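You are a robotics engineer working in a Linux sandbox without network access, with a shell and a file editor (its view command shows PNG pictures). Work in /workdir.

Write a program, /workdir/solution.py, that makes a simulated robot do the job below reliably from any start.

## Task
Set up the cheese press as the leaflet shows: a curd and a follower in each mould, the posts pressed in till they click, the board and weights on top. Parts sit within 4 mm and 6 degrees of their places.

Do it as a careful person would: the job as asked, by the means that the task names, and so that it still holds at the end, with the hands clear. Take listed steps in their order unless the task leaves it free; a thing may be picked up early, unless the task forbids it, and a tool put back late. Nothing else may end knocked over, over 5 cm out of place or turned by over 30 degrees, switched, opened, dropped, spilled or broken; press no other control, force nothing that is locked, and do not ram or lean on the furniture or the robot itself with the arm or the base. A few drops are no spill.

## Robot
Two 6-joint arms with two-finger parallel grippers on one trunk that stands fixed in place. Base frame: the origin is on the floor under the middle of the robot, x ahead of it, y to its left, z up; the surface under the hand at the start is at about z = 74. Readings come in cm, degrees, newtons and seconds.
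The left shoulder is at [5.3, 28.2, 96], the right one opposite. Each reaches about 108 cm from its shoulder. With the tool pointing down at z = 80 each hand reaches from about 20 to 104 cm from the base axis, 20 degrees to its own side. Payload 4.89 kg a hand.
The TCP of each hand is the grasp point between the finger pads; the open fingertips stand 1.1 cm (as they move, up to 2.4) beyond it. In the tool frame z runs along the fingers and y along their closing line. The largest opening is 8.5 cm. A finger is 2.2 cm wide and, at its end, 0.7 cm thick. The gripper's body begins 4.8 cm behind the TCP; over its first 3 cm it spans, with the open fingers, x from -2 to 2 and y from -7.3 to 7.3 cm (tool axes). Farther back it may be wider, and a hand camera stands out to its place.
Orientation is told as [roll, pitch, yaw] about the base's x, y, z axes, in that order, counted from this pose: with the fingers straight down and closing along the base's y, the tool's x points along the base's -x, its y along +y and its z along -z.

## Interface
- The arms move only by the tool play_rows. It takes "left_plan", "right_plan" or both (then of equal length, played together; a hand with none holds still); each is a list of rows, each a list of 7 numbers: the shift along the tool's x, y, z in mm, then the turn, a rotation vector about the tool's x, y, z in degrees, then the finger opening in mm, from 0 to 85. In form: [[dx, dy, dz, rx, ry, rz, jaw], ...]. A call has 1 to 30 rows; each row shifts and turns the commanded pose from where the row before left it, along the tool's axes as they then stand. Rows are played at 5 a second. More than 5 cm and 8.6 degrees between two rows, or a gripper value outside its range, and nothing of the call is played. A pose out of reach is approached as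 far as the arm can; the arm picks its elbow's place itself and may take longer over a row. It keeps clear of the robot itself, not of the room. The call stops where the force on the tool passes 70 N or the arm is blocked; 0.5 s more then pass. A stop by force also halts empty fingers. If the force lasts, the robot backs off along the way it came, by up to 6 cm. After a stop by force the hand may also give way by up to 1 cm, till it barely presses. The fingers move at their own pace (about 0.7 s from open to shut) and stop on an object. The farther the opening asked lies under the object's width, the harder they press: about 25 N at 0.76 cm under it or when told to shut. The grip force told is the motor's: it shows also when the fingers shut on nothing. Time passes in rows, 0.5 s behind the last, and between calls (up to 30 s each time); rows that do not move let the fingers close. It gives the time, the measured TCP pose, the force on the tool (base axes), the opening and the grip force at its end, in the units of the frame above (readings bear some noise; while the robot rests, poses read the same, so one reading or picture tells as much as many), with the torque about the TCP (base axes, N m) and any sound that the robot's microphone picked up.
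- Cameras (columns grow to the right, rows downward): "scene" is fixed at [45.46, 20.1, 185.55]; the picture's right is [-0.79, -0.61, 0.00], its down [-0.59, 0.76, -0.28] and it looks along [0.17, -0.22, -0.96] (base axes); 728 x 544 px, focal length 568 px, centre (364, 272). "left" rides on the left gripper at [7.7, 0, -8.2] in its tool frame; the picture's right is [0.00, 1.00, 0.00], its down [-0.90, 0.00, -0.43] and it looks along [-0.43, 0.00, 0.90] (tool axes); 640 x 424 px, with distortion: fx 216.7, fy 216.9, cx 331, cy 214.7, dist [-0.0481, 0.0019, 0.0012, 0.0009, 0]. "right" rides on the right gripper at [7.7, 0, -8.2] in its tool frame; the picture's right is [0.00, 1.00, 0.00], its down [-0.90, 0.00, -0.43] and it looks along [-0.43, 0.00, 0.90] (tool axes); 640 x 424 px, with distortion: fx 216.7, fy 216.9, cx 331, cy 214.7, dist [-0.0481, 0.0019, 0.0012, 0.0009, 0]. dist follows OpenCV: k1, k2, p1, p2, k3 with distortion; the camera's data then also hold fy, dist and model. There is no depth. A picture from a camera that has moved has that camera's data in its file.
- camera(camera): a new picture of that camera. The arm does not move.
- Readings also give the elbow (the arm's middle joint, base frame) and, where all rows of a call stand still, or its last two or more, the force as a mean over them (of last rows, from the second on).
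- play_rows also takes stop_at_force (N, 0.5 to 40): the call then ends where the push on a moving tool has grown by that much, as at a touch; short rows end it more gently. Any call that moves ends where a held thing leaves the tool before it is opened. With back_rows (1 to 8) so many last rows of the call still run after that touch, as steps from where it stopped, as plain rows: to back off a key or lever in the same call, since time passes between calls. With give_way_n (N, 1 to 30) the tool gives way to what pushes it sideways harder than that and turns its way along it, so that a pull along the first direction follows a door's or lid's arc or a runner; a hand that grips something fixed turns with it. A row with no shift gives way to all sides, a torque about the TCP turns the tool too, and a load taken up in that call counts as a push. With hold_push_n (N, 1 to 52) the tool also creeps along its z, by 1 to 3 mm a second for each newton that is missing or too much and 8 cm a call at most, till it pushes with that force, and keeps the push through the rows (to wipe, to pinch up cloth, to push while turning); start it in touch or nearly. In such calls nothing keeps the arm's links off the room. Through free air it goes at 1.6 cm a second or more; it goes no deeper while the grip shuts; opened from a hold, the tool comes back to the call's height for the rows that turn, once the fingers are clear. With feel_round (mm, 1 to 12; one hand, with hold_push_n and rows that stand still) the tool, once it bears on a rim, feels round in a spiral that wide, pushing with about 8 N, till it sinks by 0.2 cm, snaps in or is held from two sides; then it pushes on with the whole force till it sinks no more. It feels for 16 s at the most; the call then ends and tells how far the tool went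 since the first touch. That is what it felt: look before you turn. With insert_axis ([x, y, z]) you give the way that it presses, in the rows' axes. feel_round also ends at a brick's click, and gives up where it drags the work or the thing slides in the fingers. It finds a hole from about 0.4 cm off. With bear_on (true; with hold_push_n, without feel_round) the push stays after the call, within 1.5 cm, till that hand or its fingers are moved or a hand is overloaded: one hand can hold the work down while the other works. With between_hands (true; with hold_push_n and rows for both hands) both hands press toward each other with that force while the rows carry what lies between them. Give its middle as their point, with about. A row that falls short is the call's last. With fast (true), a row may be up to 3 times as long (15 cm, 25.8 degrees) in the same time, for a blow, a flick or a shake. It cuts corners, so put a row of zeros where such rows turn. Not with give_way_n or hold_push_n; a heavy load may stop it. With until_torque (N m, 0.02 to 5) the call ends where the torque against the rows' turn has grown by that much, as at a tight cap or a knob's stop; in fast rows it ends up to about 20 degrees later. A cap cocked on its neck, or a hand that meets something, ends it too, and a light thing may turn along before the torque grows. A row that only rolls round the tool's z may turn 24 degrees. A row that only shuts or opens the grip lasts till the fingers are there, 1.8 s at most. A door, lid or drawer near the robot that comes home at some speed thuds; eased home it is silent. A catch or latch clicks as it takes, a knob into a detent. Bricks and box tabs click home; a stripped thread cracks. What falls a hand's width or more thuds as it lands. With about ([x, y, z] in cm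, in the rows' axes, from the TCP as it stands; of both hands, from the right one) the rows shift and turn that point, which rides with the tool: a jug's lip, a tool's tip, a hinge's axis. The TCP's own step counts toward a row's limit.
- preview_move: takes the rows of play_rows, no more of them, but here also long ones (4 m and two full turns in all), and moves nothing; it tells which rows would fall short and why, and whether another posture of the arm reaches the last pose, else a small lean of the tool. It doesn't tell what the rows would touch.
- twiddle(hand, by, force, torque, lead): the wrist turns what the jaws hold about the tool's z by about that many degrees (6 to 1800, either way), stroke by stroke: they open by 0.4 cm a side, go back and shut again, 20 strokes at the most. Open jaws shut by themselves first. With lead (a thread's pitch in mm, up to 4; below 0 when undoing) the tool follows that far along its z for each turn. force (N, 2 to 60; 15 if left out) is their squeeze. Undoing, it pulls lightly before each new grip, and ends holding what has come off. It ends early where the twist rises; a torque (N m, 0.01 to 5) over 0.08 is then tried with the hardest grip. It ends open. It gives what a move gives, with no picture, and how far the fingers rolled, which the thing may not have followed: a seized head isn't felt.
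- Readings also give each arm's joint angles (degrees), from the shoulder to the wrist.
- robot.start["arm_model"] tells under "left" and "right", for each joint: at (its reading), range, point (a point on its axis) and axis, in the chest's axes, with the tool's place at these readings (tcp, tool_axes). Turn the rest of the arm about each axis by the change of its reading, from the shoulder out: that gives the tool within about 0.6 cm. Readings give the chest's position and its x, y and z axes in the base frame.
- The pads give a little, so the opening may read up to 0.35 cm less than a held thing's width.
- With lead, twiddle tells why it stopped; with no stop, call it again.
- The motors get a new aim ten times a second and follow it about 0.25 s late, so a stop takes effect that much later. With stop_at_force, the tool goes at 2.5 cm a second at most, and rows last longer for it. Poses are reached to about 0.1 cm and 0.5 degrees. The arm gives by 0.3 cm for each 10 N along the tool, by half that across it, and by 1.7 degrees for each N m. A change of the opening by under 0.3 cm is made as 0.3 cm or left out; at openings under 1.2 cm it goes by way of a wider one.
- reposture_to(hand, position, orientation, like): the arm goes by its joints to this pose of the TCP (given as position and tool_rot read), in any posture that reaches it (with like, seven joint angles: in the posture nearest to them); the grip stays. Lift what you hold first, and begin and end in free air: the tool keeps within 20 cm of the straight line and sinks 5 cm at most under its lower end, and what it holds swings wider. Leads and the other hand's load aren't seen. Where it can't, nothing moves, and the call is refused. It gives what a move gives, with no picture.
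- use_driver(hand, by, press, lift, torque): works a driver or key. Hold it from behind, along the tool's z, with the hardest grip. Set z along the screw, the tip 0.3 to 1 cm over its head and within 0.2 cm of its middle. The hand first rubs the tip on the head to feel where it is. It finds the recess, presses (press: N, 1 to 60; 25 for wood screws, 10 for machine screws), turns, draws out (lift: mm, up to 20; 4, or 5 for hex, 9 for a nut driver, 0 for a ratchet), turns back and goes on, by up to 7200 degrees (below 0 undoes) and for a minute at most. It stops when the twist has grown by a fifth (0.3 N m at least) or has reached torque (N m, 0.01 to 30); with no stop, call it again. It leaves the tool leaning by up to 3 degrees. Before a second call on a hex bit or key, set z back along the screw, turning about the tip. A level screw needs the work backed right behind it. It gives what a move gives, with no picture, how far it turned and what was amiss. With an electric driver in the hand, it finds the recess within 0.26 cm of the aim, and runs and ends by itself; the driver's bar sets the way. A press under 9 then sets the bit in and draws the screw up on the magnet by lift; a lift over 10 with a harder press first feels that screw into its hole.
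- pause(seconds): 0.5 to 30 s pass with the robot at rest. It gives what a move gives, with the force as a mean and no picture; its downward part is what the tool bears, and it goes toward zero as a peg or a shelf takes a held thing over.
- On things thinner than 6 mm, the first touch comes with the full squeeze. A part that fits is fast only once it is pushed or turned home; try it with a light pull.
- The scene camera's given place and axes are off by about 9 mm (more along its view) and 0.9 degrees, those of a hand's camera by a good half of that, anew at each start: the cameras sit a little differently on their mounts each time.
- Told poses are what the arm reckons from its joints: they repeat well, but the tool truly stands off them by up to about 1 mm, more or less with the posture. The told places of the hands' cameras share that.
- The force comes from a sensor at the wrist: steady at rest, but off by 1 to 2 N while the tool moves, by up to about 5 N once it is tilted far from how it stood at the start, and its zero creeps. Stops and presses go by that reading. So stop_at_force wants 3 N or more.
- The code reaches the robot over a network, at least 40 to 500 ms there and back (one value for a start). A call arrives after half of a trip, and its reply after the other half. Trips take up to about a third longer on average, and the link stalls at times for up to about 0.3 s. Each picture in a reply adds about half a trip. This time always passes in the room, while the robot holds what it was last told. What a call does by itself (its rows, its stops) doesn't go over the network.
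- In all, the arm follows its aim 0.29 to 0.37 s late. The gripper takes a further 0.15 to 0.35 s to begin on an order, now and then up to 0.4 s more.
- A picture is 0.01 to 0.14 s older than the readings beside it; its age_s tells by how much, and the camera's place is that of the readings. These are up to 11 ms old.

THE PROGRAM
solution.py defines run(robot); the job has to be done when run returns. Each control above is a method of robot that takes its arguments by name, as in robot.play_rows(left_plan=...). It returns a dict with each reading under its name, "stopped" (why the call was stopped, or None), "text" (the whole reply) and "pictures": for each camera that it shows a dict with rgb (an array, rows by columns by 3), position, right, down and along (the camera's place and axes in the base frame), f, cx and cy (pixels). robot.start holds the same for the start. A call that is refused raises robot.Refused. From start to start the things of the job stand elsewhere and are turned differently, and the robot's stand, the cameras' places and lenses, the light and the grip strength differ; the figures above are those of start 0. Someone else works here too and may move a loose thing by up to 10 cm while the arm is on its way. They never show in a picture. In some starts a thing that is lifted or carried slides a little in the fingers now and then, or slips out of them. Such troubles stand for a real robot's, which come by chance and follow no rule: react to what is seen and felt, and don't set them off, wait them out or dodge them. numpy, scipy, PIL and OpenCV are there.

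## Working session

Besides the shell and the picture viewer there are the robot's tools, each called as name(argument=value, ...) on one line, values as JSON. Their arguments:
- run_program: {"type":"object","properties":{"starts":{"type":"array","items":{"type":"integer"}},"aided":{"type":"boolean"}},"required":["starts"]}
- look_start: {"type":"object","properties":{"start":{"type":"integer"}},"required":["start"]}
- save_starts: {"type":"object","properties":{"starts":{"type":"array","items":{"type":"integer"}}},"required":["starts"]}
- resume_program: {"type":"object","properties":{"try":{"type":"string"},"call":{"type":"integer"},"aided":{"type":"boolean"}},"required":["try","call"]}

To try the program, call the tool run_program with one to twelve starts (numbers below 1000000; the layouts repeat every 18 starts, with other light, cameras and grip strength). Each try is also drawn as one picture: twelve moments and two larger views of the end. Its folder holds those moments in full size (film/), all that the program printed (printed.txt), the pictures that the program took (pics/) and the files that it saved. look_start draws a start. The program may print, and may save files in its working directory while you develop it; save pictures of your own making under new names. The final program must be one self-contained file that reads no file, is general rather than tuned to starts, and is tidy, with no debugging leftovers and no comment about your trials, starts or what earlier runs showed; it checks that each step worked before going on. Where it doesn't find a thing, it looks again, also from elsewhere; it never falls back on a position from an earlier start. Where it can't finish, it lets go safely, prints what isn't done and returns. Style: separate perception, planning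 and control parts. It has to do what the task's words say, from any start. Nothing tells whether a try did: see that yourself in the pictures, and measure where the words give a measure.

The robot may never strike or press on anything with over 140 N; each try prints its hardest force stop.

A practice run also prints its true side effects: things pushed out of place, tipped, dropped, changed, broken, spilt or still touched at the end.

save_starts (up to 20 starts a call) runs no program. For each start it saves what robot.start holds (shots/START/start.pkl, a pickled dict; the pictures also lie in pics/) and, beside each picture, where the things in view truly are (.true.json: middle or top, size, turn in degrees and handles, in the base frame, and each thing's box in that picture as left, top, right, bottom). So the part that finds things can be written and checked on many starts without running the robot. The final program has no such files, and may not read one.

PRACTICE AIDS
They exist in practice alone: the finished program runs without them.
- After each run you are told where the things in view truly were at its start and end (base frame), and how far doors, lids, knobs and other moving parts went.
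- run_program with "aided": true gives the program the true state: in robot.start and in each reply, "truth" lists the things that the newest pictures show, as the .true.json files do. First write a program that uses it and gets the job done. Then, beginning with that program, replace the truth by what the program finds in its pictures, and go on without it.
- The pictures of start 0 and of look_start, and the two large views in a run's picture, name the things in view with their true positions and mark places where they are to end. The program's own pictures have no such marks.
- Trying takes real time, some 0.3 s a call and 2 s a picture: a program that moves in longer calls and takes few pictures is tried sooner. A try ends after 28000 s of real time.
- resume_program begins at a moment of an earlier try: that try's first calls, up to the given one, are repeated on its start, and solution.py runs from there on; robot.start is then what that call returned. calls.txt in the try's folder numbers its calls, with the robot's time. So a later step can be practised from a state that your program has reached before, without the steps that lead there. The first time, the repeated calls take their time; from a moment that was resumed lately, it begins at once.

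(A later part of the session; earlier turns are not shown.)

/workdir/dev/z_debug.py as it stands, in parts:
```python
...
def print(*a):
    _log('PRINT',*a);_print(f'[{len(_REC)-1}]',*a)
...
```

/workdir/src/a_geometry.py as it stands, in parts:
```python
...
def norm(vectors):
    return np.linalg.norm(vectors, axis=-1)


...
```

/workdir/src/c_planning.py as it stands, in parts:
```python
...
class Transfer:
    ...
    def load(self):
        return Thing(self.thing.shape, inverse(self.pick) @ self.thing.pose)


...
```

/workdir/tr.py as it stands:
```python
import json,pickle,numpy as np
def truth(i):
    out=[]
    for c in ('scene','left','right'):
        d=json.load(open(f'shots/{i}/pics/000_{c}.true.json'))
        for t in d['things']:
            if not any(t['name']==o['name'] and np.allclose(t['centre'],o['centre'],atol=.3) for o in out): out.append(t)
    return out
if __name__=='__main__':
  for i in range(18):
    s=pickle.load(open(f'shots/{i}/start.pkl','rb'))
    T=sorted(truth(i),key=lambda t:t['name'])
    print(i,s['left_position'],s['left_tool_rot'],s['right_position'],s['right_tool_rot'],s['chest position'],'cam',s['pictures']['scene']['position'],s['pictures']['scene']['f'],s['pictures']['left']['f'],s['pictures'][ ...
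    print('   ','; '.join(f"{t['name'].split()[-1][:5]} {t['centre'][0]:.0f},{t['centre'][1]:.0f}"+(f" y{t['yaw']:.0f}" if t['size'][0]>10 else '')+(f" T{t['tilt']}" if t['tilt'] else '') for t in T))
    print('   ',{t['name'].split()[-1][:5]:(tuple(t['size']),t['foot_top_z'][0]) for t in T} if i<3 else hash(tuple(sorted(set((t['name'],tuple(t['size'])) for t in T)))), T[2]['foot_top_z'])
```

```bash
cd /workdir && cat > dev/t9.py <<'E'
import pickle,glob
for f in sorted(glob.glob('runs/00[45]*/rec.pkl')):
    rec=pickle.load(open(f,'rb'));last={};out=[];mx=0
    for i,(n,k,rep) in enumerate(rec):
        if n=='play_rows':
            s='left' if 'left_plan' in k else 'right';a=k[s+'_plan'][-1][6];mx=max(mx,rep[s+'_grasp_force'])
            if abs(a-43.5)<.1: out.append((s[0] if last.get(s)!=a else '')+f"{rep[s+'_gripper_width']}/{rep[s+'_grasp_force']}")
            elif a in(75,58) and last.get(s)!=a: out.append(f"({a}:{rep[s+'_gripper_width']})")
            last[s]=a
    print(f,mx,' '.join(out))
E
python dev/t9.py; grep -h "side eff" runs/00[45]*/printed.txt | head -3; grep -n "curd" runs/005_start4/log.txt | cut -c1-220 | head
```

```text
runs/004_start0/rec.pkl 25.8 (75.0:7.49) r4.47/2.3 4.47/2.0 4.47/2.4 4.47/1.7 4.47/2.2 4.47/2.0 4.47/1.4 4.47/1.8 (58.0:5.85) (75.0:7.57) r4.47/2.9 4.47/1.8 4.47/2.6 4.47/2.2 4.47/1.6 4.47/2.5 4.47/2.0 4.47/2.8 4.47/2.2 (58.0:5.85) (75.0:7.57) (75.0:7.51) (75.0:7.51)
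runs/004_start7/rec.pkl 24.8 
runs/005_start1/rec.pkl 0.1 
runs/005_start2/rec.pkl 0.2 
runs/005_start3/rec.pkl 36.3 (75.0:7.51) l4.44/2.7
runs/005_start4/rec.pkl 43.3 (75.0:7.56) r4.44/2.0
runs/005_start5/rec.pkl 43.4 (75.0:7.57) r4.44/2.4
runs/005_start6/rec.pkl 43.4 (75.0:7.48) r4.2/5.8
runs/005_start7/rec.pkl 28.9 (75.0:7.56) r4.44/3.1
runs/005_start8/rec.pkl 37.1 (75.0:7.56) r4.32/3.7
7:[3] search < take_stock curd: curd m0.97 at [ 74.64 -14.15  76.  ] h-0.1 t0.0 ERR [-2.16 -0.35 -0.  ] tilt 0 | curd m0.95 at [ 67.92 -24.82  76.  ] h0.7 t0.0 ERR [-2.18 -0.42  0.  ] tilt 0 | curd m0.34 at [ 73.99 -50.2
31:[24] search < take_stock curd: curd m0.96 at [ 70.23 -24.47  76.  ] h1.3 t0.0 ERR [ 0.13 -0.07 -0.  ] tilt 0 | curd m0.96 at [ 76.86 -13.79  76.  ] h-0.0 t0.0 ERR [ 0.06  0.01 -0.  ] tilt 0 | curd m0.34 at [ 76.44 -49
195:[156] fit < locate curd m0.00 at [ 76.86 -13.79  76.  ] h-0.0 t0.0 ERR [ 8.96  1.81 -0.  ] tilt 0
196:[156] fit < locate curd m0.00 at [ 76.86 -13.79  76.  ] h-0.0 t0.0 ERR [ 8.96  1.81 -0.  ] tilt 0
197:[156] search < locate curd: curd m0.96 at [ 68.03 -15.61  76.  ] h1.4 t0.0 ERR [ 0.13 -0.01 -0.  ] tilt 0
198:[156] locate < observe curd m0.96 at [ 68.03 -15.61  76.  ] h1.4 t0.0 ERR [ 0.13 -0.01 -0.  ] tilt 0
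201:[158] fit < locate curd m1.00 at [ 68.02 -15.58  76.  ] h2.1 t0.0 ERR [ 0.12  0.02 -0.  ] tilt 0
202:[158] locate < observe curd m1.00 at [ 68.02 -15.58  76.  ] h2.1 t0.0 ERR [ 0.12  0.02 -0.  ] tilt 0
206:[161] fit < locate curd m0.97 at [ 68.05 -15.58  76.  ] h4.3 t0.0 ERR [ 0.15  0.02 -0.  ] tilt 0
207:[161] locate < observe curd m0.97 at [ 68.05 -15.58  76.  ] h4.3 t0.0 ERR [ 0.15  0.02 -0.  ] tilt 0
```

```bash
cd /workdir && cat > dev/moves.py <<'E'
import pickle,glob,sys,numpy as np
for f in sorted(glob.glob(f'runs/{sys.argv[1]}*/rec.pkl')):
    rec=pickle.load(open(f,'rb'));seen=[]
    for i,(n,k,rep) in enumerate(rec):
        for t in rep.get('truth') or []:
            c=np.array(t['centre'])
            if n in('camera','start') and c[2]<78 and not any(a==t['name'] and np.linalg.norm(c-b)<1 for a,b in seen):
                seen.append((t['name'],c))
                if i>4:
                    prev=[j for j in range(i) if rec[j][0]=='camera'][-1]
                    P=lambda j:[r[2][k['camera']+'_position'] for r in rec[:j] if k['camera']+'_position' in r[2]][-1:] 
                    print(f.split('/')[1],i,rep.get('t'),t['name'],c,'tilt',t['tilt'],k,P(prev),'->',P(i))
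E
python dev/moves.py 00[345]; grep -h "search < take_stock" runs/00[45]*/log.txt | python -c "
import sys,re,collections
D=collections.defaultdict(list);F=collections.defaultdict(list);N={'base':1,'board':1,'rack':1,'drip pan':1,'curd':2,'mould':2,'follower':2,'weight':3}
for l in sys.stdin:
    n=l.split('take_stock ')[1].split(':')[0];m=[float(x) for x in re.findall(r' m(\d\.\d\d)',l)];D[n]+=m[:N[n]];F[n]+=m[N[n]:]
for n in D:print(n,sorted(D[n])[:8],'false',sorted(F[n])[-3:])
"; grep "fit <\|locate_held\|locate <" runs/004_start0/log.txt | grep -v "fit < locate" | awk '{printf "%s %s:%s %s %s; ", $1,$2,$4,$5,($6=="pan"?$7:$6)}' | sed 's/fit:aim/A/g; s/locate_held:aim/H/g; s/locate:observe/O/g; s/fit:put/P/g'
```

```text
004_start7 46 None drip pan [ 71.3 -20.9  75. ] tilt 0 {'camera': 'scene'} [] -> []
005_start1 26 None drip pan [ 97.5 -19.1  75. ] tilt 0 {'camera': 'right'} [[79.76, -0.2, 81.73]] -> [[94.28, -29.47, 79.53]]
005_start1 27 None curd slate [ 55.9 -19.4  74.4] tilt 0 {'camera': 'scene'} [] -> []
005_start2 26 None drip pan [ 70.  -42.6  75. ] tilt 0 {'camera': 'right'} [[72.72, -8.0, 81.76]] -> [[64.46, -38.0, 79.63]]
005_start4 26 None curd round [ 67.9 -15.6  76. ] tilt 0 {'camera': 'right'} [[71.13, 5.71, 81.84]] -> [[88.83, -29.86, 79.66]]
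005_start7 7 None cheese press base [66.9 -5.8 75.8] tilt 0 {'camera': 'left'} [[68.06, -4.91, 93.32]] -> [[67.95, 5.07, 84.26]]
005_start8 60 None cheese mould [ 67.  -44.9  77.3] tilt 0 {'camera': 'right'} [[70.21, -2.76, 88.05]] -> [[70.06, -37.99, 84.48]]
base [0.58, 0.67, 0.83, 0.87, 0.9, 0.9, 0.92, 0.93] false [0.53, 0.57, 0.61]
board [0.74, 0.76, 0.79, 0.84, 0.87, 0.87, 0.88, 0.88] false []
rack [0.51, 0.63, 0.66, 0.73, 0.81, 0.82, 0.83, 0.84] false [0.33, 0.34, 0.39]
drip pan [0.64, 0.87, 0.87, 0.89, 0.9, 0.91, 0.91, 0.92] false [0.38, 0.46, 0.47]
curd [0.64, 0.66, 0.72, 0.72, 0.72, 0.73, 0.9, 0.9] false [0.34, 0.34, 0.34]
mould [0.7, 0.71, 0.71, 0.71, 0.72, 0.72, 0.74, 0.74] false [0.27, 0.28, 0.3]
follower [0.64, 0.66, 0.7, 0.75, 0.79, 0.8, 0.81, 0.81] false []
weight [0.89, 0.89, 0.89, 0.89, 0.9, 0.9, 0.9, 0.9] false [0.25, 0.25, 0.26]
[37] O drip m1.00; [41] O drip m0.85; [46] H drip m0.86; [46] A base m1.00; [46] A base m1.00; [49] H drip m0.89; [49] A base m1.00; [49] A base m1.00; [56] P drip m0.90; [59] O mould m1.00; [63] O mould m0.94; [68] H mould m0.87; [68] A base m1.00; [68] A drip m0.96; [71] H mould m0.89; [71] A base m1.00; [71] A drip m0.98; [76] P mould m1.00; [79] O mould m1.00; [83] O mould m0.96; [88] H mould m0.94; [88] A base m1.00; [88] A drip m0.95; [91] H mould m0.92; [91] A base m1.00; [91] A drip m0.95; [99] P mould m0.91; [102] O curd m1.00; [106] O curd m0.97; [111] H curd m0.73; [111] A base m1.00; [111] A mould m0.98; [114] H curd m0.74; [114] A base m1.00; [114] A mould m1.00; [120] P curd m0.00; [123] O curd m1.00; [126] O curd m1.00; [130] O curd m0.99; [135] H curd m0.65; [135] A base m1.00; [135] A mould m0.97; [138] H curd m0.57; [138] A base m1.00; [138] A mould m0.87; [145] P curd m0.00; [148] O follower m0.75; [152] O follower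 m0.89; [157] H follower m0.96; [157] A base m1.00; [157] A mould m0.94; [160] H follower m0.93; [160] A base m1.00; [160] A mould m0.94; [165] P follower m0.90; [168] O follower m0.73; [172] O follower m0.91; [177] H follower m0.96; [177] A base m1.00; [177] A mould m0.95; [180] H follower m0.90; [180] A base m1.00; [180] A mould m0.83; [185] P follower m0.97; [188] O rack m0.94; [188] O post m0.98; [192] O rack m1.00; [192] O post m0.90; [197] H post m0.85; [197] A base m1.00; [197] A base m1.00; [200] H post m0.87; [200] A base m0.98; [200] A base m0.98; [208] P post m0.99; [218] O rack m1.00; [218] O post m0.99; [222] O rack m1.00; [222] O post m1.00; [227] H post m1.00; [227] A base m1.00; [227] A base m1.00; [230] H post m0.97; [230] A base m1.00; [230] A base m1.00; [238] P post m0.99; [247] O rack m1.00; [247] O post m0.98; [251] O rack m1.00; [251] O post m0.97; [256] H post m0.84; [256] A base m0.99; [256] A base m1.00; [259] H post m0.81; [259] A base m0.98; [259] A base m0.98; [267] P post m0.98; [278] O rack m1.00; [278] O post m0.98; [282] O rack m1.00; [282] O post m0.98; [287] H post m0.88; [287] A base m1.00; [287] A base m1.00; [290] H post m0.95; [290] A base m1.00; [290] A base m1.00; [295] P post m0.91; [305] O board m0.88; [309] O board m0.77; [314] H board m0.74; [314] A base m1.00; [314] A base m1.00; [317] H board m0.72; [317] A base m1.00; [317] A base m1.00; [325] P board m0.92; [328] O weight m0.86; [332] O weight m0.90; [337] H weight m0.92; [337] A base m1.00; [337] A board m0.92; [340] H weight m0.91; [340] A base m1.00; [340] A board m0.94; [345] P weight m0.97; [348] O weight m0.91; [352] O weight m0.94; [357] H weight m0.95; [357] A base m0.00; [357] A board m1.00; [360] H weight m0.94; [360] A base m0.00; [360] A board m1.00; [366] P weight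 m0.92; [370] O weight m0.93; [374] O weight m0.97; [379] H weight m0.98; [379] A base m0.00; [379] A board m0.99; [382] H weight m0.98; [382] A base m0.00; [382] A board m0.94; [390] P weight m0.92; 
```

```bash
cd /workdir && cat dev/t2.py dev/t3.py; grep -n "search < take_stock base" runs/005*/log.txt | cut -c1-260 | head -20
```

```text
exec(open('dev/P.py').read())
from tr import truth
ims=[]
for i in map(int,sys.argv[1:]):
    s=pickle.load(open(f'shots/{i}/start.pkl','rb'));T=[tthing(t) for t in truth(i)]
    t0=time.time();v=View(s['pictures']['scene'],np.eye(4));tab=find_table(v);known=[find_leaflet(v,tab)];line=f'leaf {known[0].match:.2f} {known[0].pose[:2,3]} {heading(known[0].pose):.0f}'
    for sh,n in ((BASE,1),(BOARD,1),(RACK,1),(PAN,1),(CURD,2),(MOULD,2),(FOLLOWER,2),(WEIGHT,3)):
        f=search(v,sh,tab,known);line+=f' {sh.name[:4]} '+' '.join(f'{x.match:.2f}' for x in f[:n])+'|'+' '.join(f'{x.match:.2f}' for x in f[n:n+1])
        known+=[x for x in f[:n] if x.match>.3]
    print(i,line,round(time.time()-t0,1))
    ims.append(overlay(v,known,known,scale=1.35))
sheet(ims[:6],2)
exec(open('dev/P.py').read())
from tr import truth
for i in map(int,sys.argv[1:]):
    s=pickle.load(open(f'shots/{i}/start.pkl','rb'));T=[tthing(t) for t in truth(i)]
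    t0=time.time();v=View(s['pictures']['scene'],np.eye(4));tab=find_table(v);T.append(find_leaflet(v,tab))
    po=[t for t in T if t.shape is POST];c=np.mean([p.pose[:3,3] for p in po],0);T.append(Thing(RACK,shift(*c[:2],74)@turn(z=heading(po[0].pose))))
    arms=[Arm(s,x) for x in('left','right')];tools={a:a.home for a in arms}
    B=[t for t in T if t.shape is BASE][0].pose;done=[];line=''
    socks=sorted(SOCKETS,key=lambda h:-norm(apply(B,[*h,0])-arms[0].shoulder))
    for sh,goals in ((PAN,[shift(z=3)]),(MOULD,[shift(x,0,3.4) for x in RINGS]),(CURD,[shift(x,0,3.8) for x in RINGS]),(FOLLOWER,[shift(x,0,7.8) for x in RINGS]),(POST,[shift(*h,1.5) for h in socks]),(BOARD,[shift(z=13.6)]),(WEIGHT,[shift(x,0,15) for x in PEGS])):
        line+=' '+sh.name[:4]
        for g in goals:
            ps=[p for p in (plan_transfer(tools,t,B@g,T) for t in T if t.shape is sh and t not in done) if p]
            if not ps: line+=' NONE';t=[t for t in T if t.shape is sh and t not in done][0]
            else: p=min(ps,key=lambda p:p.cost);t=p.thing;line+=f" {p.arm.side[0]}{180-tilt(p.place):.0f}{'s' if p.grip.cost else ''}/{p.cost:.0f}"
            t.pose=B@g;done.append(t)
            if sh is POST: a,tl=plan_press(tools,t,T);line+=f'({a.side[0]}{180-tilt(tl):.0f})'
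    print(i,line,round(time.time()-t0))
runs/005_start1/log.txt:3:[3] search < take_stock base: base m0.93 at [71.86 -1.06 75.8 ] h85.3 t0.0 ERR [-1.54  1.34  0.  ] tilt 0 dyaw 1.3 | base m0.46 at [68.41 35.2  75.8 ] h89.0 t0.0 ERR [-4.99 37.6  -0.  ] tilt 0 dyaw 5.0
runs/005_start1/log.txt:27:[24] search < take_stock base: base m0.96 at [73.42 -2.4  75.8 ] h84.6 t0.0 ERR [ 0.02  0.   -0.  ] tilt 0 dyaw 0.6 | base m0.37 at [70.58 33.31 75.8 ] h89.2 t0.0 ERR [-2.82 35.71 -0.  ] tilt 0 dyaw 5.2
runs/005_start2/log.txt:3:[3] search < take_stock base: base m0.67 at [69.94 -9.98 75.8 ] h91.7 t0.0 ERR [3.44 0.02 0.  ] tilt 0 dyaw 178.7 | base m0.53 at [60.02 20.57 75.8 ] h85.9 t0.0 ERR [-6.48 30.57 -0.  ] tilt 0 dyaw 172.9
runs/005_start2/log.txt:27:[24] search < take_stock base: base m0.94 at [ 66.43 -10.07  75.8 ] h93.0 t0.0 ERR [-0.07 -0.07  0.  ] tilt 0 dyaw -180.0 | base m0.38 at [56.12 19.77 75.8 ] h84.9 t0.0 ERR [-10.38  29.77  -0.  ] tilt 0 dyaw 171.9
runs/005_start3/log.txt:3:[3] search < take_stock base: base m0.95 at [67.24 -4.85 75.8 ] h89.9 t0.0 ERR [-1.86 -0.35 -0.  ] tilt 0 dyaw 179.9 | base m0.43 at [60.7 21.6 75.8] h89.9 t0.0 ERR [-8.4 26.1 -0. ] tilt 0 dyaw 179.9
runs/005_start3/log.txt:27:[24] search < take_stock base: base m0.96 at [69.15 -4.58 75.8 ] h90.0 t0.0 ERR [ 0.05 -0.08 -0.  ] tilt 0 dyaw 180.0 | base m0.41 at [62.52 21.77 75.8 ] h90.0 t0.0 ERR [-6.58 26.27 -0.  ] tilt 0 dyaw -180.0
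runs/005_start4/log.txt:3:[3] search < take_stock base: base m0.94 at [63.29  1.92 75.8 ] h3.8 t0.0 ERR [-2.01 -0.28  0.  ] tilt 0 dyaw 179.8 | base m0.49 at [65.5  26.32 75.8 ] h89.8 t0.0 ERR [ 0.2  24.12 -0.  ] tilt 0 dyaw -94.2
runs/005_start4/log.txt:27:[24] search < take_stock base: base m0.96 at [65.39  2.2  75.8 ] h4.1 t0.0 ERR [0.09 0.   0.  ] tilt 0 dyaw -179.9 | base m0.34 at [67.45 26.89 75.8 ] h90.1 t0.0 ERR [ 2.15 24.69  0.  ] tilt 0 dyaw -93.9
runs/005_start5/log.txt:3:[3] search < take_stock base: base m0.83 at [74.32  9.12 75.8 ] h170.1 t0.0 ERR [1.02 1.62 0.  ] tilt 0 dyaw -0.9 | base m0.61 at [69.08 36.36 75.8 ] h85.5 t0.0 ERR [-4.22 28.86 -0.  ] tilt 0 dyaw -85.5
runs/005_start5/log.txt:27:[24] search < take_stock base: base m0.87 at [73.46  8.21 75.8 ] h170.4 t0.0 ERR [0.16 0.71 0.  ] tilt 0 dyaw -0.6 | base m0.57 at [68.05 35.46 75.8 ] h86.1 t0.0 ERR [-5.25 27.96 -0.  ] tilt 0 dyaw -84.9
runs/005_start6/log.txt:3:[3] search < take_stock base: base m0.97 at [81.25  2.56 75.8 ] h84.8 t0.0 ERR [ 0.05 -1.34 -0.  ] tilt 0 dyaw -179.2 | base m0.24 at [78.55 39.76 75.8 ] h94.0 t0.0 ERR [-2.65 35.86 -0.  ] tilt 0 dyaw -170.0
runs/005_start6/log.txt:27:[24] search < take_stock base: base m0.96 at [81.26  3.96 75.8 ] h84.1 t0.0 ERR [0.06 0.06 0.  ] tilt 0 dyaw -179.9 | base m0.34 at [78.5  37.74 75.8 ] h89.7 t0.0 ERR [-2.7  33.84 -0.  ] tilt 0 dyaw -174.3
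runs/005_start7/log.txt:3:[3] search < take_stock base: base m0.90 at [63.46 -2.59 75.8 ] h173.4 t0.0 ERR [-0.94 -2.49 -0.  ] tilt 0 dyaw -0.6 | base m0.26 at [61.77 19.57 75.8 ] h89.3 t0.0 ERR [-2.63 19.67 -0.  ] tilt 0 dyaw -84.7
runs/005_start7/log.txt:27:[24] search < take_stock base: base m0.94 at [67.76 -5.93 75.8 ] h169.4 t0.0 ERR [ 0.86 -0.13 -0.  ] tilt 0 dyaw -0.6 | base m0.30 at [67.7  15.64 75.8 ] h85.2 t0.0 ERR [ 0.8  21.44 -0.  ] tilt 0 dyaw -84.8
runs/005_start8/log.txt:3:[3] search < take_stock base: base m0.58 at [70.91 -4.84 75.8 ] h69.1 t0.0 ERR [2.11 1.36 0.  ] tilt 0 dyaw 0.1 | base m0.39 at [62.93 25.59 75.8 ] h89.5 t0.0 ERR [-5.87 31.79 -0.  ] tilt 0 dyaw 20.5
runs/005_start8/log.txt:27:[24] search < take_stock base: base m0.96 at [68.84 -6.3  75.8 ] h69.0 t0.0 ERR [ 0.04 -0.1   0.  ] tilt 0 dyaw 0.0 | base m0.38 at [60.95 24.45 75.8 ] h90.1 t0.0 ERR [-7.85 30.65 -0.  ] tilt 0 dyaw 21.1
```

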